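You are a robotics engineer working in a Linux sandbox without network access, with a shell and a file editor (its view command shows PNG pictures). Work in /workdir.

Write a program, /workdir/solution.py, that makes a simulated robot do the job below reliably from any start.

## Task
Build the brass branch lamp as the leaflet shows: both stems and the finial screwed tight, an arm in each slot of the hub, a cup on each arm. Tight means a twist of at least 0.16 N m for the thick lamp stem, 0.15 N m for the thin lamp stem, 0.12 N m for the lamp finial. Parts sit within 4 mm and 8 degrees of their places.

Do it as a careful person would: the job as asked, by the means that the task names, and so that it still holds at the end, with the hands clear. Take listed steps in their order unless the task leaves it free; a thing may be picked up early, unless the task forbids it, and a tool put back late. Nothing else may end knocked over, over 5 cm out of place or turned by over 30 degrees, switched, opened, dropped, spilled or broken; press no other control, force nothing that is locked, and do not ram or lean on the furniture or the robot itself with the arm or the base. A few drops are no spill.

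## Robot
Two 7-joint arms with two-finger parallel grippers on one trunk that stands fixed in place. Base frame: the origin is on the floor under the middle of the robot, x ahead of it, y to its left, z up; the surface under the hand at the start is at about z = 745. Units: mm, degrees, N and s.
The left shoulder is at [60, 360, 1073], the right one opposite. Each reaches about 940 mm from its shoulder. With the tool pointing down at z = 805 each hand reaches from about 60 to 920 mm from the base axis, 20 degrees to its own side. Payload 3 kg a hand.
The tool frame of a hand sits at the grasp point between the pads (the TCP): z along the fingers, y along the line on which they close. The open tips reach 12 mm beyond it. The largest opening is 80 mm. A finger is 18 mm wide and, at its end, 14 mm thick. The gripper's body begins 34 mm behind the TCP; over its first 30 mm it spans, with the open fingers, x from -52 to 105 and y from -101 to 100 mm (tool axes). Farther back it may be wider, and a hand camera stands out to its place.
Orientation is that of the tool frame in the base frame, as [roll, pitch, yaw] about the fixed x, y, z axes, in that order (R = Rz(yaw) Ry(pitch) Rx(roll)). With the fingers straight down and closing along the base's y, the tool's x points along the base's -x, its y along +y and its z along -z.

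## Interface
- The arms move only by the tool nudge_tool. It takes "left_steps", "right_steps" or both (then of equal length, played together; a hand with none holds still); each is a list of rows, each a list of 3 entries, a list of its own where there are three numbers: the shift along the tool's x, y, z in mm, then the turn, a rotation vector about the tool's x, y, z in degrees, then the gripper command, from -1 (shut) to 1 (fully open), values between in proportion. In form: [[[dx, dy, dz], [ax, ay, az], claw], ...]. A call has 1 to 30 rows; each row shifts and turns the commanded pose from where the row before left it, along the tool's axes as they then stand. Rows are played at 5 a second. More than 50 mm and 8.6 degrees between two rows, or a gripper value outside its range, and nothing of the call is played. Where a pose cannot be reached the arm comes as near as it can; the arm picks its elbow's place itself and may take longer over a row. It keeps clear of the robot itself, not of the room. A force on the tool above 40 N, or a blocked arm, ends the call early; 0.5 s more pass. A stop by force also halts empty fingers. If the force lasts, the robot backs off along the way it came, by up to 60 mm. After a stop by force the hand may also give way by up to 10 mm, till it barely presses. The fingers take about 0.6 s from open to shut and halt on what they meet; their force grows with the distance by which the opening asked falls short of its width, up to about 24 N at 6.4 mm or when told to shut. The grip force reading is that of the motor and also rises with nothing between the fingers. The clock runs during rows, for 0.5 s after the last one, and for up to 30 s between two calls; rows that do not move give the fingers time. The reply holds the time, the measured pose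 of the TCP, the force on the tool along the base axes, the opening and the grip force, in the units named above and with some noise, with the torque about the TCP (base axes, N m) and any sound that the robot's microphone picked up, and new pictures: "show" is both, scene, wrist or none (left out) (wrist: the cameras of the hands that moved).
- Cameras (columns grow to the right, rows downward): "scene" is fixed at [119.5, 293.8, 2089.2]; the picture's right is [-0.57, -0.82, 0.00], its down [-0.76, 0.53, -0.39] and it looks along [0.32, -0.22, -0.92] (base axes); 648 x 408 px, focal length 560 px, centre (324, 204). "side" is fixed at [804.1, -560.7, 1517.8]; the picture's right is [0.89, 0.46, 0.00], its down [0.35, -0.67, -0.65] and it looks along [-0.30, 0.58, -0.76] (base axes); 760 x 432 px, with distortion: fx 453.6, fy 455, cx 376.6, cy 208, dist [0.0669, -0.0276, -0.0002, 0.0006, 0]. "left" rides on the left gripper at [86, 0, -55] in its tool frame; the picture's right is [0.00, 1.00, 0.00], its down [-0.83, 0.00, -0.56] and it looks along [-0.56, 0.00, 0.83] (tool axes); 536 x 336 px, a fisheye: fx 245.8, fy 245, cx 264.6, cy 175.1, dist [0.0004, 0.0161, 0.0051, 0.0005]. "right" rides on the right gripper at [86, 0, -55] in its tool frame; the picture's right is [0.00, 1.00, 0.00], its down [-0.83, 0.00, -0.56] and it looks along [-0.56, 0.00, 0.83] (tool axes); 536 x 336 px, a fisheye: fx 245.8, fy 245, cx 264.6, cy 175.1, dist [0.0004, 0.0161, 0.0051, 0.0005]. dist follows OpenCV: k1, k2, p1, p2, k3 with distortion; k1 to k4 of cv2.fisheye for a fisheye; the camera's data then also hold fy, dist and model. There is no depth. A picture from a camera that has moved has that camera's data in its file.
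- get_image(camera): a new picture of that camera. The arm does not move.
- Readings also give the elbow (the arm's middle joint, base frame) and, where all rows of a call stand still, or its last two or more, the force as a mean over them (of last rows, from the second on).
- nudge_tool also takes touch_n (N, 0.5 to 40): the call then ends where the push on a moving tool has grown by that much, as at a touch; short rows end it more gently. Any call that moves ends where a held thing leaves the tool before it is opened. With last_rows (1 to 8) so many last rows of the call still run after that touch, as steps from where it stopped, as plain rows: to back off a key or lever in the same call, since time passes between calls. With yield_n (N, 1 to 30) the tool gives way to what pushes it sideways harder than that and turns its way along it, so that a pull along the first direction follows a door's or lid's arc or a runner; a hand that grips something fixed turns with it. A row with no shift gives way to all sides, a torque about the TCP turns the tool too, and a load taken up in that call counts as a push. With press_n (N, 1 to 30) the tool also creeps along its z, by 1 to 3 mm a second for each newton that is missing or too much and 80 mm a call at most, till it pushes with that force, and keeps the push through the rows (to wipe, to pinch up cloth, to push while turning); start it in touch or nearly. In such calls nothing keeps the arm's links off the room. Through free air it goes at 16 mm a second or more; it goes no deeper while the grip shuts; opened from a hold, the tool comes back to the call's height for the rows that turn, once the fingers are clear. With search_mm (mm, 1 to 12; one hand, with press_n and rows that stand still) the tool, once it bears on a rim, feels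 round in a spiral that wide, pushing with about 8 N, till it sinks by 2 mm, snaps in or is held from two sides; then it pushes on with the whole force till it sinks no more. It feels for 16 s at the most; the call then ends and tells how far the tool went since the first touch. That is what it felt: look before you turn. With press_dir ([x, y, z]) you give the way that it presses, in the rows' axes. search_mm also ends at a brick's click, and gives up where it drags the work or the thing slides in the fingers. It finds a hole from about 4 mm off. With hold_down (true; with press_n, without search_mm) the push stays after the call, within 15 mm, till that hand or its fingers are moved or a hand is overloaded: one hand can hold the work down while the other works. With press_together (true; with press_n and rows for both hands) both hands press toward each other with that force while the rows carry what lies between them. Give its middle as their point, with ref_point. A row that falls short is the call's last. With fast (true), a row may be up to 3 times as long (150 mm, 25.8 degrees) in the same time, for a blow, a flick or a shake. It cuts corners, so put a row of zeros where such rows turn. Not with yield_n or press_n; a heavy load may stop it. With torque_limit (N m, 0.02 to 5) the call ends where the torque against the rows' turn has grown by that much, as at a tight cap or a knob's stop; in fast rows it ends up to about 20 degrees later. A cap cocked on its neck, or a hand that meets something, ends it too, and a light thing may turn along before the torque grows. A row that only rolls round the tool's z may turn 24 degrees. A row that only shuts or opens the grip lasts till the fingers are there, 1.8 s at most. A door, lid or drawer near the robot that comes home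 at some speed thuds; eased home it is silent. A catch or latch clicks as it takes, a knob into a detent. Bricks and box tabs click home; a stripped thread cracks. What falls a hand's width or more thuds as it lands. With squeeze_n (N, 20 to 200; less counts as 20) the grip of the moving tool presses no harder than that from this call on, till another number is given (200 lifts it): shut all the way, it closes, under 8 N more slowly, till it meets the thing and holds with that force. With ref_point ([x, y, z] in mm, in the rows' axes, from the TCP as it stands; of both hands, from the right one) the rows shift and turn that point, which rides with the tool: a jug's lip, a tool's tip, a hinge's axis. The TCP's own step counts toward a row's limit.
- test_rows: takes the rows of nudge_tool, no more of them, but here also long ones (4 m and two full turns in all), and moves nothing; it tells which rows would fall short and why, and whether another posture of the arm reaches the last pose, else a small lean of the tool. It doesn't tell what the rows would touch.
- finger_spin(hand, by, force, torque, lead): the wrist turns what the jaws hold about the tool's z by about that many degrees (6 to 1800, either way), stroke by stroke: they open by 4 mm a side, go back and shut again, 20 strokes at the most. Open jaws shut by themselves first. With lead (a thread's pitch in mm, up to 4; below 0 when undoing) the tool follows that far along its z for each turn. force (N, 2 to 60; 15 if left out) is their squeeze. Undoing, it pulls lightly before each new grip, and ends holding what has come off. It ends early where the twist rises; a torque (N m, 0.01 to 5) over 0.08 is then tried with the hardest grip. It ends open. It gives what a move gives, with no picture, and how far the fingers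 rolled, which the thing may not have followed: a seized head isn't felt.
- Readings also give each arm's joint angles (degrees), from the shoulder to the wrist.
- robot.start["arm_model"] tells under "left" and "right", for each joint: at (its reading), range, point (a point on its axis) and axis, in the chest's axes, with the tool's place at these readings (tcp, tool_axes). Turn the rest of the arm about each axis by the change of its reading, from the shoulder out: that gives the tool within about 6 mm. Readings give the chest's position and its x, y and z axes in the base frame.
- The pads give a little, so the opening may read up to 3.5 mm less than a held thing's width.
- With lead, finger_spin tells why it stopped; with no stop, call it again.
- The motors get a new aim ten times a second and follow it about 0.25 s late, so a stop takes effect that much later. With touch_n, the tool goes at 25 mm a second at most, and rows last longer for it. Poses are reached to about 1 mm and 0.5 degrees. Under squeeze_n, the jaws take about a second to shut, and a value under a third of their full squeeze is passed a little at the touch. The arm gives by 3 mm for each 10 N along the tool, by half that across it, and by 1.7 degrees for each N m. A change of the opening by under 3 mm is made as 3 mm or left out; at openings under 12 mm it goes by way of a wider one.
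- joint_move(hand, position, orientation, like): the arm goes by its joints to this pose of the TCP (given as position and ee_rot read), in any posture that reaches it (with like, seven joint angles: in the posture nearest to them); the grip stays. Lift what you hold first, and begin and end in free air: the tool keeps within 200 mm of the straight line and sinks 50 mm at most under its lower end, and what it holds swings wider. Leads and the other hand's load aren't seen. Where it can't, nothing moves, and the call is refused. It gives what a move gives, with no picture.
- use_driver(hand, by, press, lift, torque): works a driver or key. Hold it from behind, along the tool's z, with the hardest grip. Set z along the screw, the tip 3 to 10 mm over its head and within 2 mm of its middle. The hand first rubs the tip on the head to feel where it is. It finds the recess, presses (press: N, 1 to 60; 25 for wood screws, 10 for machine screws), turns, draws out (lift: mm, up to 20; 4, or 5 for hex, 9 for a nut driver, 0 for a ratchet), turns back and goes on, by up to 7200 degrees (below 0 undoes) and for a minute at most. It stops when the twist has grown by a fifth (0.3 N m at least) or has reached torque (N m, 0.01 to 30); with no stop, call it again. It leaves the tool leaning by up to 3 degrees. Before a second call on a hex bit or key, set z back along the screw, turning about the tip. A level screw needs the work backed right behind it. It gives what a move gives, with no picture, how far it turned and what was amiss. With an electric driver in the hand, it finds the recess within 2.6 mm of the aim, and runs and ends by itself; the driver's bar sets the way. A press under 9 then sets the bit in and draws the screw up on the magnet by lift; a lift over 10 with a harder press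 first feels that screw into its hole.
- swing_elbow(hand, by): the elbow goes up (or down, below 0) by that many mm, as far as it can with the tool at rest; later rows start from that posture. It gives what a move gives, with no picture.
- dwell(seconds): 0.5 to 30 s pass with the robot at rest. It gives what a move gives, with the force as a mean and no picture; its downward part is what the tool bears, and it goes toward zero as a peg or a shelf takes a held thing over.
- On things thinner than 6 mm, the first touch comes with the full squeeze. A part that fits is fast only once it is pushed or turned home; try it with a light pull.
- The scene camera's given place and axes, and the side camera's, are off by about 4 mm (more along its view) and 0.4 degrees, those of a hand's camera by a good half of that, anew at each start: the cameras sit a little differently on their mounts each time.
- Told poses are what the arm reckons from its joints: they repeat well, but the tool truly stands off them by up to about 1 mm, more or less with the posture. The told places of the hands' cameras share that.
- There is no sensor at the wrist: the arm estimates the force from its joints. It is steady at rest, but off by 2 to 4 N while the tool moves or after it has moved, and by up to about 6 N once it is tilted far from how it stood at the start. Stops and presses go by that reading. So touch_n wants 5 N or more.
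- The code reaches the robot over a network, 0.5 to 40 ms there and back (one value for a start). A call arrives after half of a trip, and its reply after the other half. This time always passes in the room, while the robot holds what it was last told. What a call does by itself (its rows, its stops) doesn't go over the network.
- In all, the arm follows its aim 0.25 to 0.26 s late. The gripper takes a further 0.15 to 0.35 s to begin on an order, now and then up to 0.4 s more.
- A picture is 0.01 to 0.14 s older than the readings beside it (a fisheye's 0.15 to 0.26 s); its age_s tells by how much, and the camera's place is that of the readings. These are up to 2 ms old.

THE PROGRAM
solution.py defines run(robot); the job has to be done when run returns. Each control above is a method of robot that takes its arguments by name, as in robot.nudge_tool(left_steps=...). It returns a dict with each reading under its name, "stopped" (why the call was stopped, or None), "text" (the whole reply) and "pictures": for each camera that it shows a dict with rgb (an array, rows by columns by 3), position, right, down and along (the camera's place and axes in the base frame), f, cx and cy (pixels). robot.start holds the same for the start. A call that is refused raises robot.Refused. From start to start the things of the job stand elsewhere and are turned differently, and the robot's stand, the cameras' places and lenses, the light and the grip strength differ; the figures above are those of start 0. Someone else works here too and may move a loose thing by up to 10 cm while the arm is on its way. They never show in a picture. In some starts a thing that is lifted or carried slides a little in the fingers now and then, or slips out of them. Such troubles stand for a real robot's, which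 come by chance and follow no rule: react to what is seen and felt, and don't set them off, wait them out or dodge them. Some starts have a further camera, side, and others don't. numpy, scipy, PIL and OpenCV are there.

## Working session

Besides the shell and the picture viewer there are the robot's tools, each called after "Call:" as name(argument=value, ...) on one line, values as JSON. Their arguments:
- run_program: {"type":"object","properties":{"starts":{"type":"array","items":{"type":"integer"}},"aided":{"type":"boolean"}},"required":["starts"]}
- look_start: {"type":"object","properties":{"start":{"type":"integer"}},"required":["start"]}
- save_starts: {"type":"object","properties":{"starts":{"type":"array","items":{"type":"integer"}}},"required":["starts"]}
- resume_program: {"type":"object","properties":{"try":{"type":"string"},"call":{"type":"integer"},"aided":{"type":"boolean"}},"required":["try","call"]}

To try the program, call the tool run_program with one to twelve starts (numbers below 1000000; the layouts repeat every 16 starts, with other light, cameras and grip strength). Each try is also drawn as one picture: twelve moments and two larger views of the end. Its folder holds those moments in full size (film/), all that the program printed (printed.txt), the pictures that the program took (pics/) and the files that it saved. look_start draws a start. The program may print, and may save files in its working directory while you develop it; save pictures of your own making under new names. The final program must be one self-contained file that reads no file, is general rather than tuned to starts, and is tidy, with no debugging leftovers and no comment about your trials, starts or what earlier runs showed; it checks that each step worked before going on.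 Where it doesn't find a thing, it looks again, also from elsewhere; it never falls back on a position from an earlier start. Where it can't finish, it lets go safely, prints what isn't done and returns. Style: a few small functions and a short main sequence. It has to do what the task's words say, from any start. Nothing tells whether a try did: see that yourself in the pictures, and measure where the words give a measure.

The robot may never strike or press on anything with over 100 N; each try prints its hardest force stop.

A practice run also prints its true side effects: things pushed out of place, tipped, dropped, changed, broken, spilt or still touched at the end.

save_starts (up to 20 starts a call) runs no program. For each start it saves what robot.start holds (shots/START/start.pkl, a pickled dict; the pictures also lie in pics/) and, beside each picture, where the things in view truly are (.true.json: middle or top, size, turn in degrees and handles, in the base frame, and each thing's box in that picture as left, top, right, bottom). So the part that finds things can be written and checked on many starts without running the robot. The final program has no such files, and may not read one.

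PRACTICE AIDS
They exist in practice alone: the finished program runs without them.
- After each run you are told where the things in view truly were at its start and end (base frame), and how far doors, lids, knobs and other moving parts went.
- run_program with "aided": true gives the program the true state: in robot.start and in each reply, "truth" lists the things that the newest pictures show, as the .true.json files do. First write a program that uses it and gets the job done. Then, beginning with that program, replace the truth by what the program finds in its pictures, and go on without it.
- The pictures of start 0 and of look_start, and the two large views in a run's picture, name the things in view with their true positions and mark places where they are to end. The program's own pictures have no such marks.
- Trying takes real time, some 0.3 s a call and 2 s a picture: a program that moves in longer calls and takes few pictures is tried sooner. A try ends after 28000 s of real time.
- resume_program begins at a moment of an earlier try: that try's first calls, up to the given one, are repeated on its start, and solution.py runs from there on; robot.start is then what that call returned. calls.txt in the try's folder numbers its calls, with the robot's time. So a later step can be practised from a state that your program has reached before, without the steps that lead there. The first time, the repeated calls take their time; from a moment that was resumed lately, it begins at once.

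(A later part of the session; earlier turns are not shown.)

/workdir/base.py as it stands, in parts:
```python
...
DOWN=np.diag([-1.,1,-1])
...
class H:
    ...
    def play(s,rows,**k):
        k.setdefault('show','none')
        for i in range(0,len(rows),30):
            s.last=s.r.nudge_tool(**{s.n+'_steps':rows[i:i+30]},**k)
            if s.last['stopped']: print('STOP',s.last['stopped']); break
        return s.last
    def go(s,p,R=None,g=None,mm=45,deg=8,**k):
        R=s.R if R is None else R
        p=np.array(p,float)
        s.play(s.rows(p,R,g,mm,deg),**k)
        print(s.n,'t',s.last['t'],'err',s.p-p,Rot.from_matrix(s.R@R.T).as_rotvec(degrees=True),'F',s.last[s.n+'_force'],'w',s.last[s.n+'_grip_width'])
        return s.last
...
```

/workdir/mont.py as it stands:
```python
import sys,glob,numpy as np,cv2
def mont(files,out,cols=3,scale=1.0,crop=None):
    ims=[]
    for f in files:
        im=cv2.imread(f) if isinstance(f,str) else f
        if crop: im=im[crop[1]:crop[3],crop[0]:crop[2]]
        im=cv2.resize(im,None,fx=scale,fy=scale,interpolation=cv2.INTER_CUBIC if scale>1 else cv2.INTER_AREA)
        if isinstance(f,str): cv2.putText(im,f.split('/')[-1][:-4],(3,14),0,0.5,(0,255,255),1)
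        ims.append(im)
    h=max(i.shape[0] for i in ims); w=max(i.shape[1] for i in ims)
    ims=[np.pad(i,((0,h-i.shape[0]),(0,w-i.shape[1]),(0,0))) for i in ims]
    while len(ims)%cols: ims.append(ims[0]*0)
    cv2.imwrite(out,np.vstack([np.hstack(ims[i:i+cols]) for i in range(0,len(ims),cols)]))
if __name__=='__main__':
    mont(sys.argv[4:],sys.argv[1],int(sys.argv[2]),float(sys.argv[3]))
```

View /workdir/v/a.png

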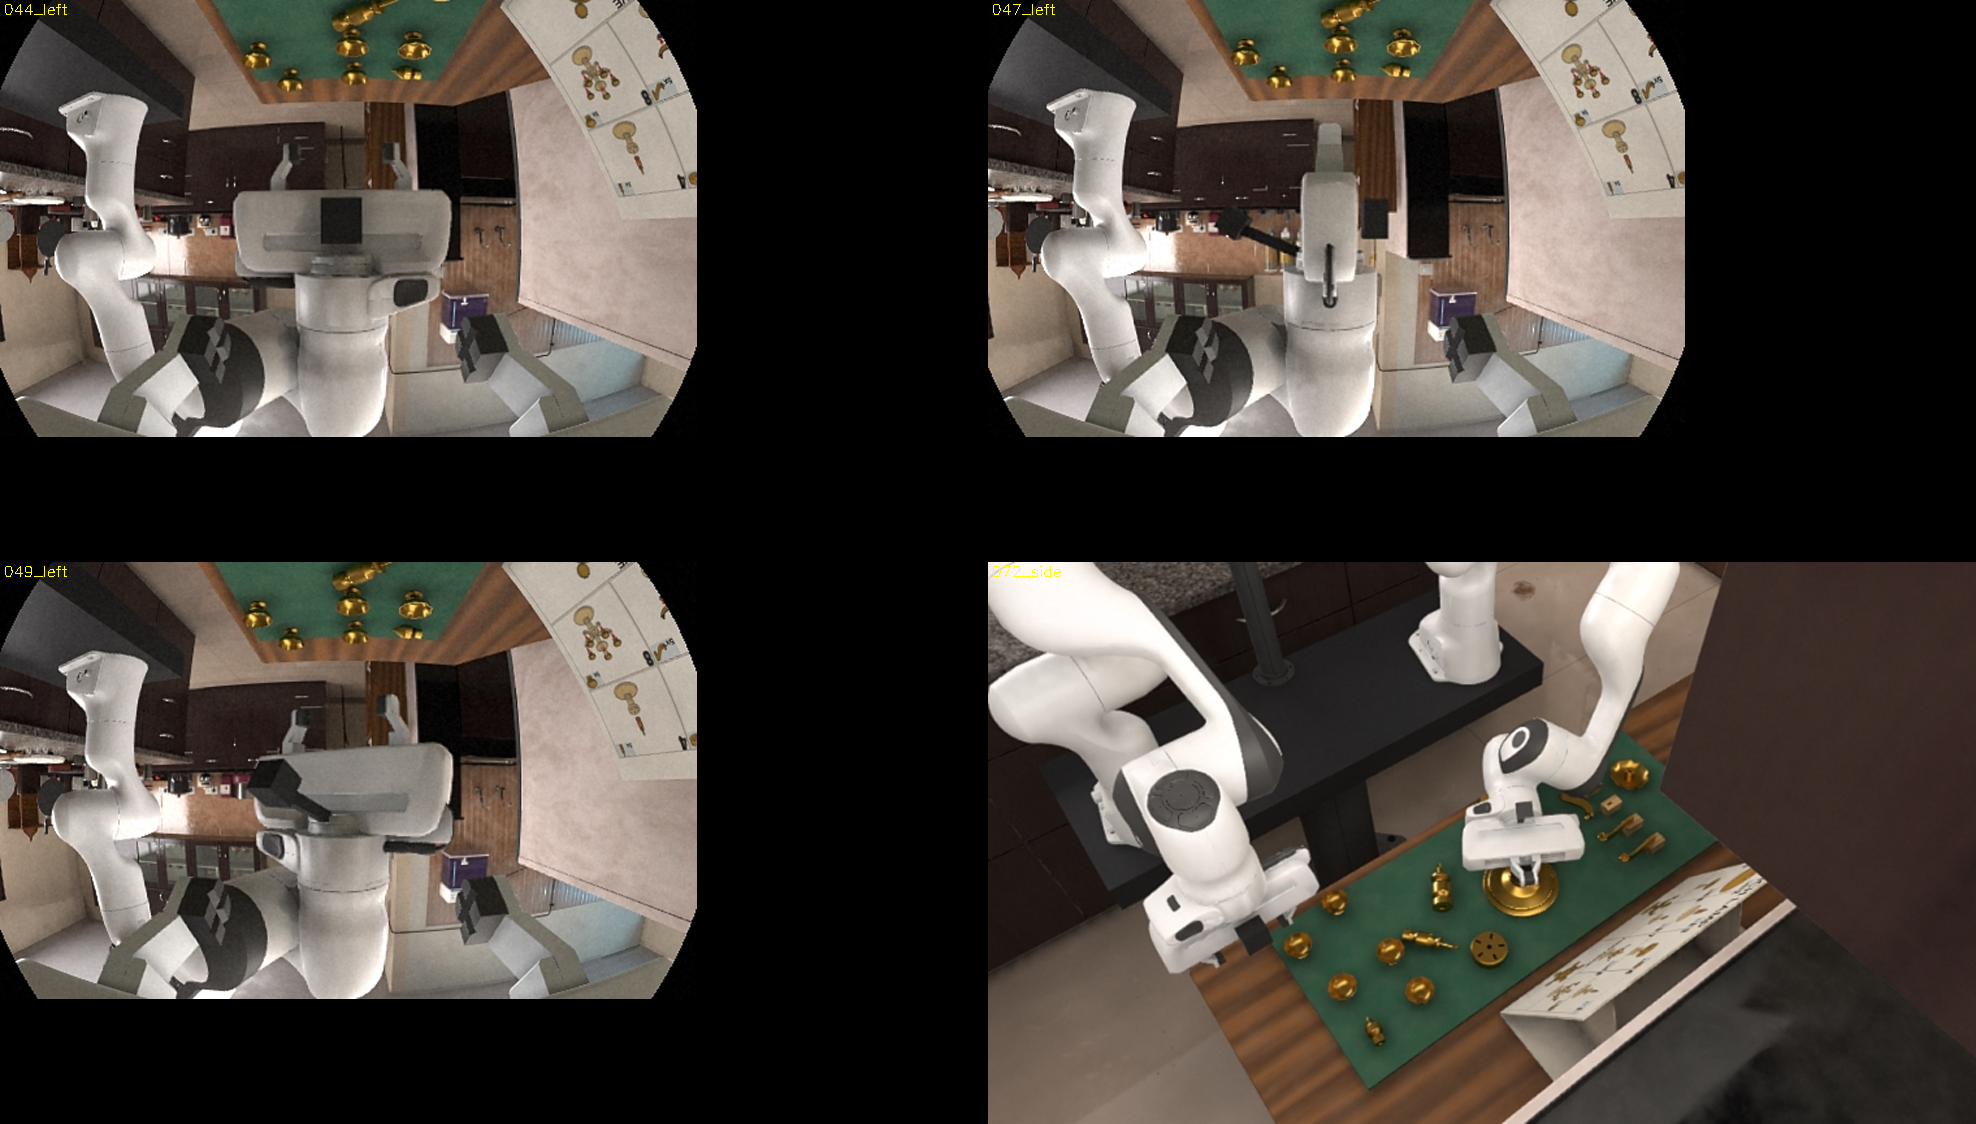

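```bash
cd /workdir
cat > exp.py <<'E'
def run(robot):
    R=H(robot,'right')
    R.go([560,-160,1000],DOWN); R.play([[[0,0,0],[0,0,0],1]]*3)
    p0=R.p
    def rd(tag): print(tag,np.round(R.p-p0,1),np.round(Rot.from_matrix(R.R@DOWN.T).as_rotvec(degrees=True),1))
    c=0
    for d in [0.2]*16+[-0.2]*12:
        c+=d; R.play([[[0,d,0],[0,0,0],1]]); rd('y %.1f'%c)
    print('away and back')
    for d in [0.2]*10:
        c+=d; R.play([[[0,0,-5],[0,0,0],1],[[0,0,0],[0,0,0],1],[[0,d,5],[0,0,0],1],[[0,0,0],[0,0,0],1]]); rd('y %.1f'%c)
    print('same')
    for d in [0.]*5:
        c+=d; R.play([[[0,5,0],[0,0,0],1],[[0,0,0],[0,0,0],1],[[0,-5,0],[0,0,0],1],[[0,0,0],[0,0,0],1]]); rd('y %.1f'%c)
    print('down')
    for i in range(8):
        R.play([[[0,0,1.5],[0,0,0],1]]); rd('z')
    c=0
    for d in [0.1]*12:
        c+=d; R.play([[[0,0,0],[0,0,d],1]]); rd('rz %.1f'%c)
    c=0
    for d in [0.1]*12:
        c+=d; R.play([[[0,0,0],[0,d,0],1]]); rd('ry %.1f'%c)
    print('touch mode')
    c=0
    for d in [0.2]*10:
        c+=d; R.play([[[0,d,0],[0,0,0],1]],touch_n=10); rd('y %.1f'%c)
    print('yield mode')
    c=0
    for d in [0.2]*10:
        c+=d; R.play([[[0,d,0],[0,0,0],1]],yield_n=10); rd('y %.1f'%c)
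E
cat base.py exp.py > solution.py
```

```text
(no output)
```

Call:
run_program(starts=[14])

```text
start 14: the program ran to its end; ended at 78 s after 97 calls; force stops 0; side effects: none; picture: runs/005_start14/film.png
truly, at the start (base frame, mm): slotted lamp hub middle [663.0, -46.0, 764.0], turned -65.0 degrees; lamp arm middle [420.0, 213.0, 767.0], turned 97.0 degrees; lamp arm middle [417.0, 132.0, 757.0], turned -57.0 degrees; lamp arm middle [518.0, 279.0, 758.0], turned 9.0 degrees; lamp arm middle [616.0, 277.0, 776.0], turned -90.0 degrees; lamp arm middle [671.0, 277.0, 776.0], turned -90.0 degrees; wick cup middle [440.0, -201.0, 766.0], turned -179.0 degrees; wick cup middle [574.0, -178.0, 766.0], turned 53.0 degrees; wick cup middle [659.0, -179.0, 766.0], turned 45.0 degrees; wick cup middle [475.0, -290.0, 766.0], turned 127.0 degrees; wick cup middle [581.0, -271.0, 766.0], turned -90.0 degrees; top dish middle [527.0, 398.0, 765.0], turned -27.0 degrees; thick lamp stem middle [516.0, -38.0, 770.0], turned -121.0 degrees; thin lamp stem middle [593.0, -110.0, 765.0], turned 38.0 degrees; lamp finial middle [664.0, -270.0, 765.0], turned 172.0 degrees; lamp foot middle [591.0, 79.0, 773.0], turned -90.0 degrees
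truly, at the end (base frame, mm): slotted lamp hub middle [663.0, -46.0, 764.0], turned -65.0 degrees; lamp arm middle [420.0, 213.0, 767.0], turned 97.0 degrees; lamp arm middle [417.0, 132.0, 757.0], turned -57.0 degrees; lamp arm middle [518.0, 279.0, 758.0], turned 9.0 degrees; lamp arm middle [616.0, 277.0, 776.0], turned -90.0 degrees; lamp arm middle [671.0, 277.0, 776.0], turned -90.0 degrees; wick cup middle [440.0, -201.0, 766.0], turned -179.0 degrees; wick cup middle [574.0, -178.0, 766.0], turned 53.0 degrees; wick cup middle [659.0, -179.0, 766.0], turned 45.0 degrees; wick cup middle [475.0, -290.0, 766.0], turned 127.0 degrees; wick cup middle [581.0, -271.0, 766.0], turned -90.0 degrees; top dish middle [527.0, 398.0, 765.0], turned -27.0 degrees; thick lamp stem middle [516.0, -38.0, 770.0], turned -121.0 degrees; thin lamp stem middle [593.0, -110.0, 765.0], turned 38.0 degrees; lamp finial middle [664.0, -270.0, 765.0], turned 172.0 degrees; lamp foot middle [591.0, 79.0, 773.0], turned -90.0 degrees
[ 0.8  2.  -0.7] [ 0. -0. -0.]
y 2.4 [0.7 2.3 0.1] [ 0. -0. -0.]
y 2.6 [0.6 2.8 0. ] [ 0. -0. -0.]
y 2.8 [0.7 2.4 0. ] [ 0. -0. -0.]
same
y 2.8 [ 0.6  3.2 -0.1] [ 0. -0. -0.]
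y 2.8 [ 0.6  3.  -0.1] [ 0. -0. -0.]
y 2.8 [ 0.6  2.8 -0.2] [ 0. -0. -0.]
y 2.8 [0.6 3.2 0. ] [ 0. -0. -0.]
y 2.8 [0.7 3.  0. ] [ 0. -0. -0.]
down
z [ 0.6  3.2 -1.1] [ 0. -0. -0.]
z [ 0.6  3.1 -3.5] [ 0. -0. -0.]
z [ 0.8  3.2 -4.3] [ 0. -0. -0.]
z [ 0.9  3.2 -5.5] [ 0. -0. -0.]
z [ 0.7  3.2 -7.8] [ 0. -0. -0.]
z [ 0.8  3.3 -8.9] [ 0. -0. -0.]
z [  0.9   3.3 -10.7] [ 0. -0. -0.]
z [  0.7   3.2 -11.9] [ 0. -0. -0.]
rz 0.1 [  0.7   3.3 -11.9] [ 0. -0. -0.]
rz 0.2 [  0.7   3.2 -11.9] [ 0. -0. -0.]
rz 0.3 [  0.7   3.3 -11.9] [ 0. -0. -0.]
rz 0.4 [  0.7   3.3 -11.9] [ 0.  -0.  -0.5]
rz 0.5 [  0.7   3.3 -11.9] [ 0.  -0.  -0.5]
rz 0.6 [  0.7   3.3 -11.9] [ 0.  -0.  -0.5]
rz 0.7 [  0.7   3.2 -11.9] [ 0.  -0.  -0.5]
rz 0.8 [  0.7   3.2 -11.9] [ 0.  -0.  -0.5]
rz 0.9 [  0.7   3.3 -11.9] [ 0. -0. -1.]
rz 1.0 [  0.7   3.3 -11.9] [ 0. -0. -1.]
rz 1.1 [  0.7   3.3 -11.9] [ 0. -0. -1.]
rz 1.2 [  0.7   3.3 -11.9] [ 0. -0. -1.]
ry 0.1 [  0.7   3.3 -11.9] [ 0. -0. -1.]
ry 0.2 [  0.7   3.3 -11.9] [ 0. -0. -1.]
ry 0.3 [  0.7   3.3 -11.9] [ 0. -0. -1.]
ry 0.4 [  0.9   3.2 -12. ] [ 0.   0.5 -1. ]
ry 0.5 [  0.8   3.3 -11.8] [ 0.   0.5 -1. ]
ry 0.6 [  0.8   3.3 -11.8] [ 0.   0.5 -1. ]
ry 0.7 [  0.8   3.3 -11.9] [ 0.   0.5 -1. ]
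ry 0.8 [  0.8   3.3 -11.8] [ 0.   0.5 -1. ]
ry 0.9 [  0.9   3.2 -12.1] [-0.1  1.  -1. ]
ry 1.0 [  0.7   3.2 -12. ] [-0.1  1.  -1. ]
ry 1.1 [  0.7   3.2 -12. ] [-0.1  1.  -1. ]
ry 1.2 [  0.7   3.2 -12.1] [-0.1  1.  -1. ]
touch mode
y 0.2 [  0.7   3.2 -12.1] [-0.1  1.  -1. ]
y 0.4 [  0.7   3.2 -12. ] [-0.1  1.  -1. ]
y 0.6 [  0.7   3.2 -12. ] [-0.1  1.  -1. ]
y 0.8 [  0.7   3.2 -12. ] [-0.1  1.  -1. ]
y 1.0 [  0.5   4.4 -12.1] [-0.1  1.  -1. ]
y 1.2 [  0.5   4.4 -12.2] [-0.1  1.  -1. ]
y 1.4 [  0.5   4.4 -12.1] [-0.1  1.  -1. ]
y 1.6 [  0.5   4.4 -12.2] [-0.1  1.  -1. ]
y 1.8 [  0.5   4.4 -12.2] [-0.1  1.  -1. ]
y 2.0 [  0.3   5.2 -12.2] [-0.1  1.  -1. ]
yield mode
y 0.2 [  0.3   5.2 -12.2] [-0.1  1.  -1. ]
y 0.4 [  0.3   5.2 -12.2] [-0.1  1.  -1. ]
y 0.6 [  0.3   5.2 -12.2] [-0.1  1.  -1. ]
y 0.8 [  0.3   5.2 -12.2] [-0.1  1.  -1. ]
y 1.0 [  0.4   6.4 -12.2] [-0.1  1.  -1. ]
y 1.2 [  0.4   6.4 -12.2] [-0.1  1.  -1. ]
y 1.4 [  0.4   6.4 -12.2] [-0.1  1.  -1. ]
y 1.6 [  0.4   6.4 -12.2] [-0.1  1.  -1. ]
y 1.8 [  0.4   6.4 -12.2] [-0.1  1.  -1. ]
y 2.0 [  0.1   7.3 -12.2] [-0.1  1.  -1. ]
```

```bash
cd /workdir; head -50 runs/005_start14/printed.txt | tr -s ' ' | paste - -
```

```text
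right t 1.3 err [-0.9 0.6 -0.1] [-0.1 0. -0. ] F [1.5, -1.1, 0.0] w 80.0	y 0.2 [ 0. 0.1 -0.1] [ 0. -0. -0.]
y 0.4 [ 0. 0.1 -0.1] [ 0. -0. -0.]	y 0.6 [ 0. 0.1 -0.1] [ 0. -0. -0.]
y 0.8 [ 0.1 1.5 -0.2] [ 0. -0. -0.]	y 1.0 [ 0.1 1.4 -0.2] [ 0. -0. -0.]
y 1.2 [ 0.1 1.4 -0.2] [ 0. -0. -0.]	y 1.4 [ 0.1 1.5 -0.2] [ 0. -0. -0.]
y 1.6 [ 0.1 1.4 -0.2] [ 0. -0. -0.]	y 1.8 [ 0.9 2.2 -0.4] [ 0. -0. -0.]
y 2.0 [ 0.9 2.1 -0.3] [ 0. -0. -0.]	y 2.2 [ 0.9 2.1 -0.3] [ 0. -0. -0.]
y 2.4 [ 0.9 2.1 -0.3] [ 0. -0. -0.]	y 2.6 [ 0.9 2.1 -0.3] [ 0. -0. -0.]
y 2.8 [ 0.7 3.3 -0.2] [ 0. -0. -0.]	y 3.0 [ 0.7 3.2 -0.2] [ 0. -0. -0.]
y 3.2 [ 0.7 3.2 -0.2] [ 0. -0. -0.]	y 3.0 [ 0.8 3.2 -0.2] [ 0. -0. -0.]
y 2.8 [ 0.7 3.2 -0.2] [ 0. -0. -0.]	y 2.6 [ 0.7 3.2 -0.2] [ 0. -0. -0.]
y 2.4 [ 0.9 2.1 -0.3] [ 0. -0. -0.]	y 2.2 [ 0.9 2.1 -0.2] [ 0. -0. -0.]
y 2.0 [ 0.9 2.1 -0.2] [ 0. -0. -0.]	y 1.8 [ 0.9 2.1 -0.2] [ 0. -0. -0.]
y 1.6 [ 0.9 2.1 -0.2] [ 0. -0. -0.]	y 1.4 [ 1.1 1.2 -0.3] [ 0. -0. -0.]
y 1.2 [ 1.1 1.2 -0.2] [ 0. -0. -0.]	y 1.0 [ 1.1 1.2 -0.2] [ 0. -0. -0.]
y 0.8 [ 1.1 1.2 -0.2] [ 0. -0. -0.]	away and back
y 1.0 [0.6 1.1 0.2] [ 0. -0. -0.]	y 1.2 [0.6 1.1 0. ] [ 0. -0. -0.]
y 1.4 [ 0.8 1.1 -0.1] [ 0. -0. -0.]	y 1.6 [ 0.8 1.6 -0.2] [ 0. -0. -0.]
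y 1.8 [0.9 1.6 0.1] [ 0. -0. -0.]	y 2.0 [0.7 2.4 0.1] [ 0. -0. -0.]
y 2.2 [ 0.8 2. -0.7] [ 0. -0. -0.]	y 2.4 [0.7 2.3 0.1] [ 0. -0. -0.]
y 2.6 [0.6 2.8 0. ] [ 0. -0. -0.]	y 2.8 [0.7 2.4 0. ] [ 0. -0. -0.]
same	y 2.8 [ 0.6 3.2 -0.1] [ 0. -0. -0.]
y 2.8 [ 0.6 3. -0.1] [ 0. -0. -0.]	y 2.8 [ 0.6 2.8 -0.2] [ 0. -0. -0.]
y 2.8 [0.6 3.2 0. ] [ 0. -0. -0.]	y 2.8 [0.7 3. 0. ] [ 0. -0. -0.]
down	z [ 0.6 3.2 -1.1] [ 0. -0. -0.]
z [ 0.6 3.1 -3.5] [ 0. -0. -0.]	z [ 0.8 3.2 -4.3] [ 0. -0. -0.]
```

```bash
cd /workdir
cat > base.py <<'E'
import numpy as np, cv2, time, warnings
warnings.simplefilter('ignore')
from scipy.spatial.transform import Rotation as Rot
np.set_printoptions(precision=2,suppress=True,linewidth=160)
DOWN=np.diag([-1.,1,-1])
def rot(axis,deg):
    a=np.array(axis,float); return Rot.from_rotvec(a/np.linalg.norm(a)*np.radians(deg)).as_matrix()
X,Y,Z=np.eye(3)
class H:
    def __init__(s,robot,name):
        s.r=robot; s.n=name; s.last=robot.start; s.g=1 if robot.start[name+'_grasp_force']<5 else -1; s.sync()
    def sync(s): s.cp,s.cR=s.p,s.R
    @property
    def p(s): return np.array(s.last[s.n+'_position'])
    @property
    def R(s): return Rot.from_euler('xyz',s.last[s.n+'_ee_rot'],degrees=True).as_matrix()
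    def rows(s,p,R,mm=45,deg=8):
        p0,R0=s.cp,s.cR
        rv=Rot.from_matrix(R0.T@R).as_rotvec(degrees=True)
        n=int(max(1,np.ceil(np.linalg.norm(p-p0)/mm),np.ceil(np.linalg.norm(rv)/deg)))
        out=[]
        for i in range(n):
            Ri=R0@Rot.from_rotvec(rv*i/n,degrees=True).as_matrix()
            out.append([(Ri.T@(p-p0)/n).tolist(),(rv/n).tolist(),s.g])
        s.cp,s.cR=p,R
        return out
    def still(s,n): return [[[0,0,0],[0,0,0],s.g]]*n
    def play(s,rows,**k):
        k.setdefault('show','none')
        for i in range(0,len(rows),30):
            s.last=s.r.nudge_tool(**{s.n+'_steps':rows[i:i+30]},**k)
            if s.last['stopped']: print('STOP',s.last['stopped'][:150]); s.sync(); break
        return s.last
    def say(s,tag=''):
        l=s.last; print(tag,s.n[0],'t',l['t'],s.p,l[s.n+'_ee_rot'],'F',l[s.n+'_force'],l[s.n+'_wrist_torque'],'w',l[s.n+'_grip_width'],l[s.n+'_grasp_force'],{k:v for k,v in l.items() if not k.startswith(('left_','right_','chest')) and k not in('text','pictures','t','stopped','truth')} or '')
    def go(s,p,R=None,mm=45,deg=8,wait=0,**k):
        R=s.cR if R is None else R
        p=np.array(p,float)
        s.play(s.rows(p,R,mm,deg)+s.still(wait),**k)
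        if np.linalg.norm(s.p-p)>3 and not s.last['stopped']: print('SHORT',s.p-p); s.sync()
        return s.last
    def grip(s,w,**k):
        s.g=w/40-1; s.play(s.still(3),**k); s.say('grip')
    def pic(s,cam=None):
        return s.r.get_image(camera=cam or s.n)
    def search(s,n=10,mm=4,**k):
        s.play(s.still(3),press_n=n,search_mm=mm,**k); s.sync(); s.say('search')
    def spin(s,**k):
        s.last=s.r.finger_spin(hand=s.n,**k); s.sync(); s.g=s.last[s.n+'_grip_width']/40-1; s.say('spin')
    def view(h,t,yaw,dist,el=90,off=0):
        d=rot(Z,yaw)@np.array([np.cos(np.radians(el)),0,-np.sin(np.radians(el))])
        Rm=rot(Z,yaw)@DOWN@rot(Y,el-56-off)
        h.go(np.array(t)-d*dist-Rm@[86,0,-55],Rm,wait=2)
        return h.pic()
E
cat > exp.py <<'E'
def run(robot):
    L=H(robot,'left'); R=H(robot,'right')
    L.go([560,330,1000],DOWN)
    R.go([571,-101,920],DOWN)
    R.grip(60); R.go([571,-101,800]); R.say(); R.grip(0); R.go([571,-101,900],wait=3); R.say('lifted'); R.pic()
    R.go([691,29,900]); R.go([691,29,850],wait=2); R.pic()
    L.view([691,29,800],-90,200,25,0)
    R.go([691,29,800],mm=3,touch_n=5); R.say('touch'); L.pic()
    R.search(); L.pic()
    R.spin(by=180,lead=1.5,torque=0.2); L.pic()
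    print(R.last['text'])
E
cat base.py exp.py > solution.py
```

```text
(no output)
```

Call:
run_program(starts=[11])

```text
start 11: the program ran to its end; ended at 101 s after 18 calls; force stops 2, the hardest at 109 N; side effects: none; picture: runs/006_start11/film.png
truly, at the start (base frame, mm): slotted lamp hub middle [718.0, -152.0, 764.0], turned -67.0 degrees; lamp arm middle [513.0, 274.0, 756.0], turned 84.0 degrees; lamp arm middle [540.0, 214.0, 767.0], turned -133.0 degrees; lamp arm middle [518.0, 143.0, 756.0], turned -4.0 degrees; lamp arm middle [716.0, 227.0, 776.0], turned -90.0 degrees; lamp arm middle [771.0, 227.0, 776.0], turned -90.0 degrees; wick cup middle [523.0, -169.0, 766.0], turned 80.0 degrees; wick cup middle [654.0, -304.0, 766.0], turned -161.0 degrees; wick cup middle [762.0, -234.0, 766.0], turned -127.0 degrees; wick cup middle [567.0, -323.0, 766.0], turned 65.0 degrees; wick cup middle [752.0, -315.0, 766.0], turned 125.0 degrees; top dish middle [596.0, 366.0, 765.0], turned -111.0 degrees; thick lamp stem middle [571.0, -101.0, 798.0], turned -90.0 degrees; thin lamp stem middle [631.0, -161.0, 800.0], turned -90.0 degrees; lamp finial middle [612.0, -92.0, 765.0], turned 39.0 degrees; lamp foot middle [691.0, 29.0, 773.0], turned -90.0 degrees
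truly, at the end (base frame, mm): slotted lamp hub middle [718.0, -152.0, 764.0], turned -67.0 degrees; lamp arm middle [513.0, 274.0, 756.0], turned 84.0 degrees; lamp arm middle [540.0, 215.0, 767.0], turned -133.0 degrees; lamp arm middle [517.0, 143.0, 756.0], turned -4.0 degrees; lamp arm middle [716.0, 227.0, 776.0], turned -90.0 degrees; lamp arm middle [771.0, 227.0, 776.0], turned -90.0 degrees; wick cup middle [523.0, -169.0, 766.0], turned 80.0 degrees; wick cup middle [654.0, -304.0, 766.0], turned -161.0 degrees; wick cup middle [762.0, -234.0, 766.0], turned -127.0 degrees; wick cup middle [567.0, -323.0, 766.0], turned 65.0 degrees; wick cup middle [752.0, -315.0, 766.0], turned 125.0 degrees; top dish middle [596.0, 366.0, 765.0], turned -111.0 degrees; thick lamp stem middle [685.0, 23.0, 834.0], turned 67.0 degrees; thin lamp stem middle [631.0, -161.0, 800.0], turned -90.0 degrees; lamp finial middle [612.0, -92.0, 765.0], turned 39.0 degrees; lamp foot middle [685.0, 23.0, 773.0], turned -89.0 degrees
 stop); the commanded pose is now the measured one'}
grip r t 8.1 [ 571.5 -101.9  809.3] [-179.7, -0.4, 179.9] F [-0.7, 1.6, -0.5] [-0.46, -0.26, 0.13] w 33.3 37.6 {"right joints allow a turn about the tool's z of": [130.0, -270.0], 'stops so far': '1, the hardest at 109 N'}
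lifted r t 9.8 [ 570.2 -100.7  900. ] [-179.8, -0.4, 179.9] F [-1.4, 1.6, -3.2] [-0.27, -0.17, 0.09] w 33.3 36.6 {"right joints allow a turn about the tool's z of": [90.0, -270.0], 'stops so far': '1, the hardest at 109 N'}
STOP stopped in row 13 (left hand): the force on the tool passed its limit at 45 N (the readings are from after the stop) (hand on the other arm); the comm
STOP stopped in row 3 (right hand): the force on the tool changed by as much as was asked; the commanded pose now lies on the row's line, as far along as t
touch r t 16.7 [694.9  20.6 847.4] [178.5, -2.6, 177.5] F [-0.5, 0.8, -3.8] [-0.31, -0.25, 0.08] w 33.4 37.0 {"right joints allow a turn about the tool's z of": [90.0, -260.0], 'stops so far': '2, the hardest at 109 N', 'stopped in row 3 (right hand)': "the force on the tool changed by as much as was asked; the commanded pose now lies on the row's line, as far along as the tool got"}
search r t 32.5 [685.3  23.  846.1] [178.7, -2.6, 175.5] F [-6.5, -3.5, 6.4] [-0.55, -0.21, 0.12] w 33.4 36.9 {"right joints allow a turn about the tool's z of": [90.0, -270.0], 'the right tool went since the first touch': [-9.8, 2.1, -1.4], 'stops so far': '2, the hardest at 109 N'}
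spin r t 101.4 [685.3  22.3 845.2] [-177.7, -3.0, 107.8] F [-0.6, 0.7, 0.7] [-0.37, -0.15, 0.16] w 79.9 0.0 {'stops so far': '2, the hardest at 109 N', 'fingers rolled': 180.0, 'strokes': 5}
t: 101.4
left_position: [689.5, 134.6, 902.9]
left_ee_rot: [179.4, 31.6, 95.7]
left_force: [2.2, -0.6, -0.3]
left_mean force: [2.2, -0.61, -0.36]
left_wrist_torque: [0.14, 0.1, -0.18]
left_grip_width: 80.0
left_grasp_force: 0.0
left_joint angles: [-1.8, 30.5, 18.9, 107.8, 34.9, 36.5, -97.6]
left_elbow: [287.7, 340.1, 1306.2]
right_position: [685.3, 22.3, 845.2]
right_ee_rot: [-177.7, -3.0, 107.8]
right_force: [-0.6, 0.7, 0.7]
right_mean force: [-0.32, 1.26, 0.51]
right_wrist_torque: [-0.37, -0.15, 0.16]
right_grip_width: 79.9
right_grasp_force: 0.0
right_joint angles: [32.8, 49.2, -2.8, 77.4, 6.8, 55.1, 99.1]
right_elbow: [308.9, -204.0, 1216.9]
chest position: [0.1, -0.2, 1072.9]
chest axes: [[1.0, 0.0, 0.0], [0.0, 1.0, 0.0], [0.0, 0.0, 1.0]]
stops so far: 2, the hardest at 109 N
fingers rolled: 180.0
strokes: 5
```

```bash
cd /workdir
sed -i "s/if not k.startswith(('left_','right_','chest'))/if not k.startswith(('left','right','chest','stop'))/" base.py
cat > exp.py <<'E'
def run(robot):
    L=H(robot,'left'); R=H(robot,'right')
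    L.go([560,330,1000],DOWN)
    R.go([571,-101,920],DOWN)
    R.grip(60); R.go([571,-101,850]); R.go([571,-101,813],mm=10,wait=3); R.say(); R.grip(0); R.go([571,-101,900],wait=3); R.say('lifted'); R.pic()
    R.go([691,29,900]); R.go([691,29,865],wait=2); R.pic(); R.say()
    L.view([691,29,800],-90,260,20,15)
    R.go([691,29,830],mm=2,touch_n=5); R.say('touch'); L.pic()
    R.search(); L.pic()
    R.spin(by=180,lead=1.5,torque=0.2); L.pic()
    print(R.last['text'])
    R.spin(by=720,lead=1.5,torque=0.2); L.pic()
    print(R.last['text'][-500:])
E
cat base.py exp.py > solution.py
```

```text
(no output)
```

Call:
run_program(starts=[11])

```text
start 11: the program ran to its end; ended at 107 s after 21 calls; force stops 0; side effects: none; picture: runs/007_start11/film.png
truly, at the start (base frame, mm): slotted lamp hub middle [718.0, -152.0, 764.0], turned -67.0 degrees; lamp arm middle [513.0, 274.0, 756.0], turned 84.0 degrees; lamp arm middle [540.0, 214.0, 767.0], turned -133.0 degrees; lamp arm middle [518.0, 143.0, 756.0], turned -4.0 degrees; lamp arm middle [716.0, 227.0, 776.0], turned -90.0 degrees; lamp arm middle [771.0, 227.0, 776.0], turned -90.0 degrees; wick cup middle [523.0, -169.0, 766.0], turned 80.0 degrees; wick cup middle [654.0, -304.0, 766.0], turned -161.0 degrees; wick cup middle [762.0, -234.0, 766.0], turned -127.0 degrees; wick cup middle [567.0, -323.0, 766.0], turned 65.0 degrees; wick cup middle [752.0, -315.0, 766.0], turned 125.0 degrees; top dish middle [596.0, 366.0, 765.0], turned -111.0 degrees; thick lamp stem middle [571.0, -101.0, 798.0], turned -90.0 degrees; thin lamp stem middle [631.0, -161.0, 800.0], turned -90.0 degrees; lamp finial middle [612.0, -92.0, 765.0], turned 39.0 degrees; lamp foot middle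 [691.0, 29.0, 773.0], turned -90.0 degrees
truly, at the end (base frame, mm): slotted lamp hub middle [718.0, -152.0, 764.0], turned -67.0 degrees; lamp arm middle [513.0, 274.0, 756.0], turned 84.0 degrees; lamp arm middle [540.0, 215.0, 767.0], turned -133.0 degrees; lamp arm middle [517.0, 143.0, 756.0], turned -4.0 degrees; lamp arm middle [716.0, 227.0, 776.0], turned -90.0 degrees; lamp arm middle [771.0, 227.0, 776.0], turned -90.0 degrees; wick cup middle [523.0, -169.0, 766.0], turned 80.0 degrees; wick cup middle [654.0, -304.0, 766.0], turned -161.0 degrees; wick cup middle [762.0, -234.0, 766.0], turned -127.0 degrees; wick cup middle [567.0, -323.0, 766.0], turned 65.0 degrees; wick cup middle [752.0, -315.0, 766.0], turned 125.0 degrees; top dish middle [596.0, 366.0, 765.0], turned -111.0 degrees; thick lamp stem middle [690.0, 31.0, 831.0], turned 90.0 degrees; thin lamp stem middle [631.0, -161.0, 800.0], turned -90.0 degrees; lamp finial middle [612.0, -92.0, 765.0], turned 39.0 degrees; lamp foot middle [690.0, 31.0, 773.0], turned -90.0 degrees
6] [-0.31, -0.38, 0.15] w 60.0 0.0 
 r t 7.6 [ 571.1 -101.2  813. ] [-179.9, -0.1, 180.0] F [-0.6, 1.2, 1.6] [-0.3, -0.11, 0.18] w 60.0 0.1 
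grip r t 9.6 [ 571.1 -101.   813.1] [-179.8, -0.1, -179.9] F [-0.6, 1.5, 1.5] [-0.35, -0.13, 0.17] w 33.3 37.1 
lifted r t 11.1 [ 570.5 -100.8  899.6] [-179.9, -0.1, -179.9] F [-1.4, 1.7, -4.2] [-0.31, -0.11, 0.11] w 33.3 36.5 
 r t 13.6 [691.1  28.8 864.7] [-179.9, -0.1, -179.9] F [0.1, 1.7, -4.1] [-0.27, -0.03, 0.0] w 33.3 37.0 
STOP stopped in row 10 (right hand): the force on the tool changed by as much as was asked; the commanded pose now lies on the row's line, as far along as 
touch r t 19.6 [691.2  29.3 849.8] [-179.7, -0.1, -179.9] F [-1.2, 2.8, -3.7] [-0.45, -0.21, 0.07] w 33.3 37.0 
search r t 36.7 [689.1  30.7 849.9] [-180.0, 0.2, 178.7] F [-6.8, -1.5, 4.5] [-0.23, -0.17, 0.07] w 33.3 37.0 {'the right tool went since the first touch': [-1.8, 1.4, 0.1]}
spin r t 52.9 [689.4  30.6 849.7] [-180.0, 0.4, 120.0] F [-0.8, 1.3, 0.3] [-0.47, -0.15, 0.03] w 51.6 0.0 {'fingers rolled': 180.0, 'strokes': 2}
t: 52.9
left_position: [690.9, 176.5, 921.7]
left_ee_rot: [179.9, 51.1, 90.1]
left_force: [3.0, 0.5, -0.6]
left_mean force: [2.96, 0.51, -0.53]
left_wrist_torque: [-0.02, 0.15, -0.33]
left_grip_width: 80.0
left_grasp_force: 0.0
left_joint angles: [-3.3, 30.7, 10.3, 104.9, 58.7, 56.6, -123.9]
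left_elbow: [292.0, 358.0, 1303.1]
right_position: [689.4, 30.6, 849.7]
right_ee_rot: [-180.0, 0.4, 120.0]
right_force: [-0.8, 1.3, 0.3]
right_mean force: [-0.76, 1.18, -0.41]
right_wrist_torque: [-0.47, -0.15, 0.03]
right_grip_width: 51.6
right_grasp_force: 0.0
right_joint angles: [32.7, 49.5, -1.1, 76.6, 0.6, 54.0, 91.6]
right_elbow: [307.9, -203.1, 1215.9]
chest position: [0.1, -0.2, 1072.9]
chest axes: [[1.0, 0.0, 0.0], [0.0, 1.0, 0.0], [0.0, 0.0, 1.0]]
fingers rolled: 180.0
strokes: 2
spin r t 107.1 [689.5  30.6 846.5] [-179.5, 0.6, 119.5] F [-0.6, 0.9, -0.1] [-0.35, -0.22, -0.04] w 51.4 0.0 {'fingers rolled': 720.0, 'strokes': 5}
.8]
left_elbow: [292.1, 359.0, 1303.1]
right_position: [689.5, 30.6, 846.5]
right_ee_rot: [-179.5, 0.6, 119.5]
right_force: [-0.6, 0.9, -0.1]
right_mean force: [-0.74, 0.94, -0.17]
right_wrist_torque: [-0.35, -0.22, -0.04]
right_grip_width: 51.4
right_grasp_force: 0.0
right_joint angles: [36.8, 50.3, -6.7, 75.7, 5.6, 54.8, 89.7]
right_elbow: [302.0, -191.0, 1212.0]
chest position: [0.1, -0.2, 1072.9]
chest axes: [[1.0, 0.0, 0.0], [0.0, 1.0, 0.0], [0.0, 0.0, 1.0]]
fingers rolled: 720.0
strokes: 5
```

```bash
cd /workdir; d=$(ls -d runs/* | tail -1); grep -v -e '^left_' -e '^right_' -e '^chest' $d/printed.txt; python3 mont.py v/a.png 3 1 $(ls $d/pics/*.png | grep -v 000_)
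```

```text
grip r t 4.8 [ 570.7 -101.1  919.8] [-179.9, -0.1, 180.0] F [-2.6, 1.3, 0.6] [-0.31, -0.38, 0.15] w 60.0 0.0 
 r t 7.6 [ 571.1 -101.2  813. ] [-179.9, -0.1, 180.0] F [-0.6, 1.2, 1.6] [-0.3, -0.11, 0.18] w 60.0 0.1 
grip r t 9.6 [ 571.1 -101.   813.1] [-179.8, -0.1, -179.9] F [-0.6, 1.5, 1.5] [-0.35, -0.13, 0.17] w 33.3 37.1 
lifted r t 11.1 [ 570.5 -100.8  899.6] [-179.9, -0.1, -179.9] F [-1.4, 1.7, -4.2] [-0.31, -0.11, 0.11] w 33.3 36.5 
 r t 13.6 [691.1  28.8 864.7] [-179.9, -0.1, -179.9] F [0.1, 1.7, -4.1] [-0.27, -0.03, 0.0] w 33.3 37.0 
STOP stopped in row 10 (right hand): the force on the tool changed by as much as was asked; the commanded pose now lies on the row's line, as far along as 
touch r t 19.6 [691.2  29.3 849.8] [-179.7, -0.1, -179.9] F [-1.2, 2.8, -3.7] [-0.45, -0.21, 0.07] w 33.3 37.0 
search r t 36.7 [689.1  30.7 849.9] [-180.0, 0.2, 178.7] F [-6.8, -1.5, 4.5] [-0.23, -0.17, 0.07] w 33.3 37.0 {'the right tool went since the first touch': [-1.8, 1.4, 0.1]}
spin r t 52.9 [689.4  30.6 849.7] [-180.0, 0.4, 120.0] F [-0.8, 1.3, 0.3] [-0.47, -0.15, 0.03] w 51.6 0.0 {'fingers rolled': 180.0, 'strokes': 2}
t: 52.9
fingers rolled: 180.0
strokes: 2
spin r t 107.1 [689.5  30.6 846.5] [-179.5, 0.6, 119.5] F [-0.6, 0.9, -0.1] [-0.35, -0.22, -0.04] w 51.4 0.0 {'fingers rolled': 720.0, 'strokes': 5}
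.8]
fingers rolled: 720.0
strokes: 5
```

View /workdir/v/a.png

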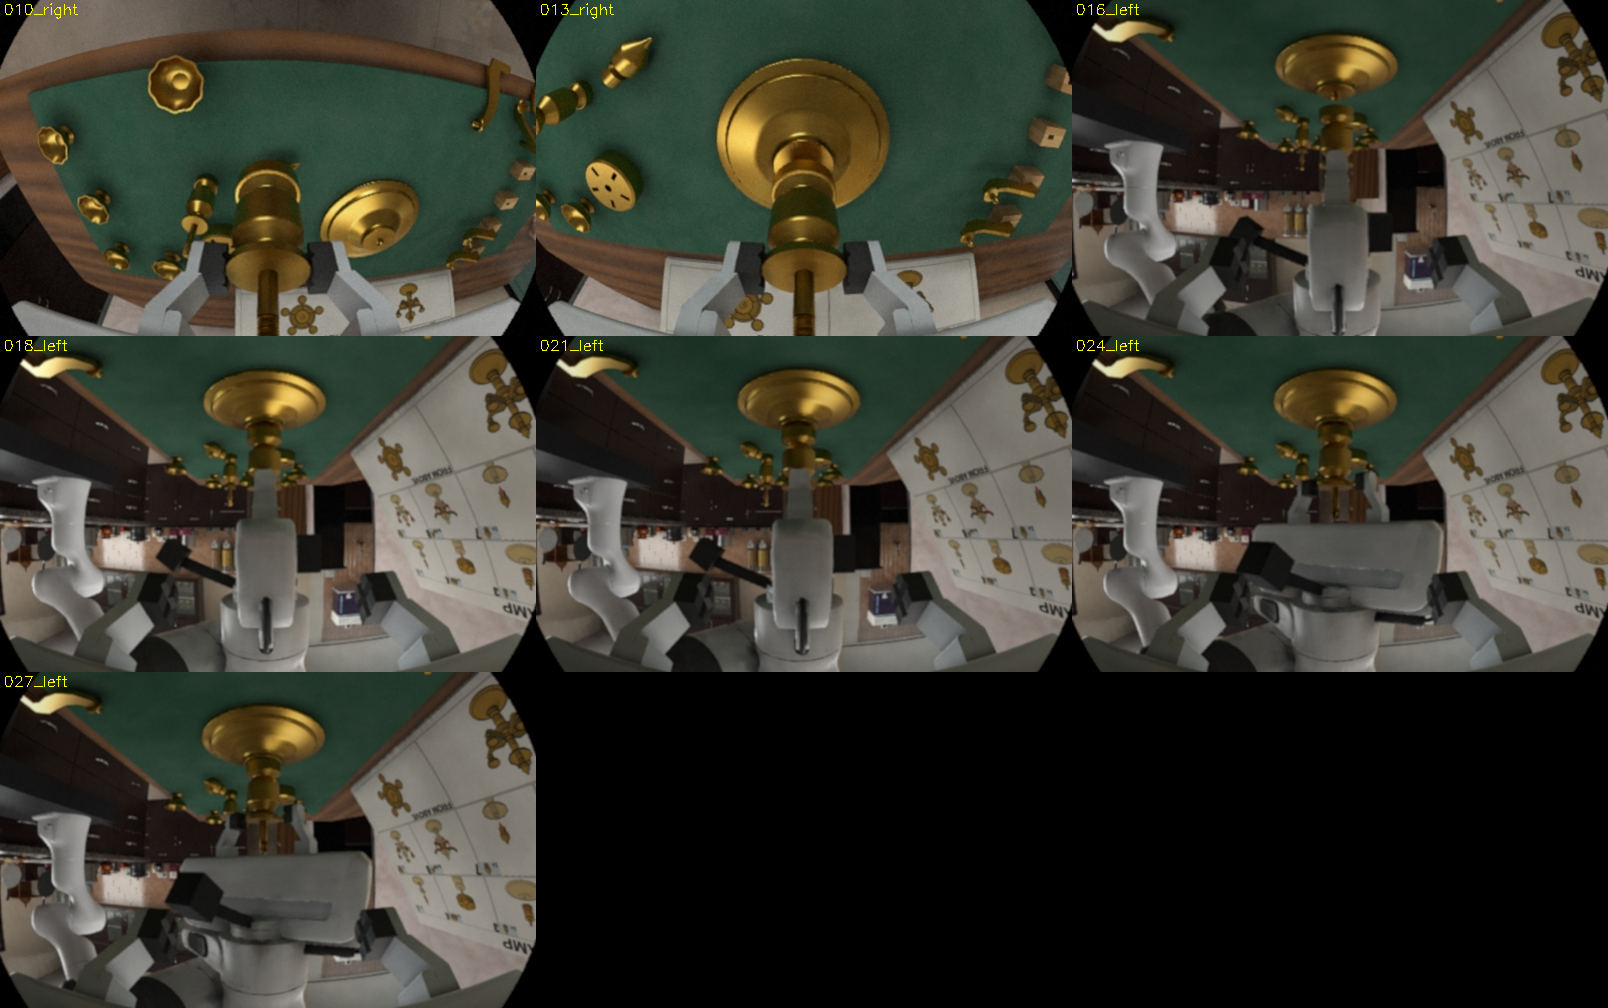

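```bash
cd /workdir; cat runs/007_start11/calls.txt | tail -4; cat > exp.py <<'E'
def run(robot):
    L=H(robot,'left'); R=H(robot,'right')
    t0=time.time()
    R.g=50/40-1
    for k in range(4):
        R.go(R.cp,DOWN@rot(Z,-100),deg=23) if k==0 else R.play([[[0,0,0],[0,0,-20],R.g]]*10)
        R.sync(); R.say('back'); print('real',time.time()-t0)
        R.g=-1; R.play(R.still(1)); R.say('shut')
        for j in range(2):
            R.play([[[0,0,1.5/18],[0,0,20],R.g]]*5,torque_limit=0.25); R.say('turn'); print('real',time.time()-t0)
        R.g=50/40-1; R.play(R.still(1)); R.say('open')
    L.pic()
E
cat base.py exp.py > solution.py
```

```text
18 52.9 s finger_spin
19 53.0 s get_image
20 107.1 s finger_spin
21 107.1 s get_image
```

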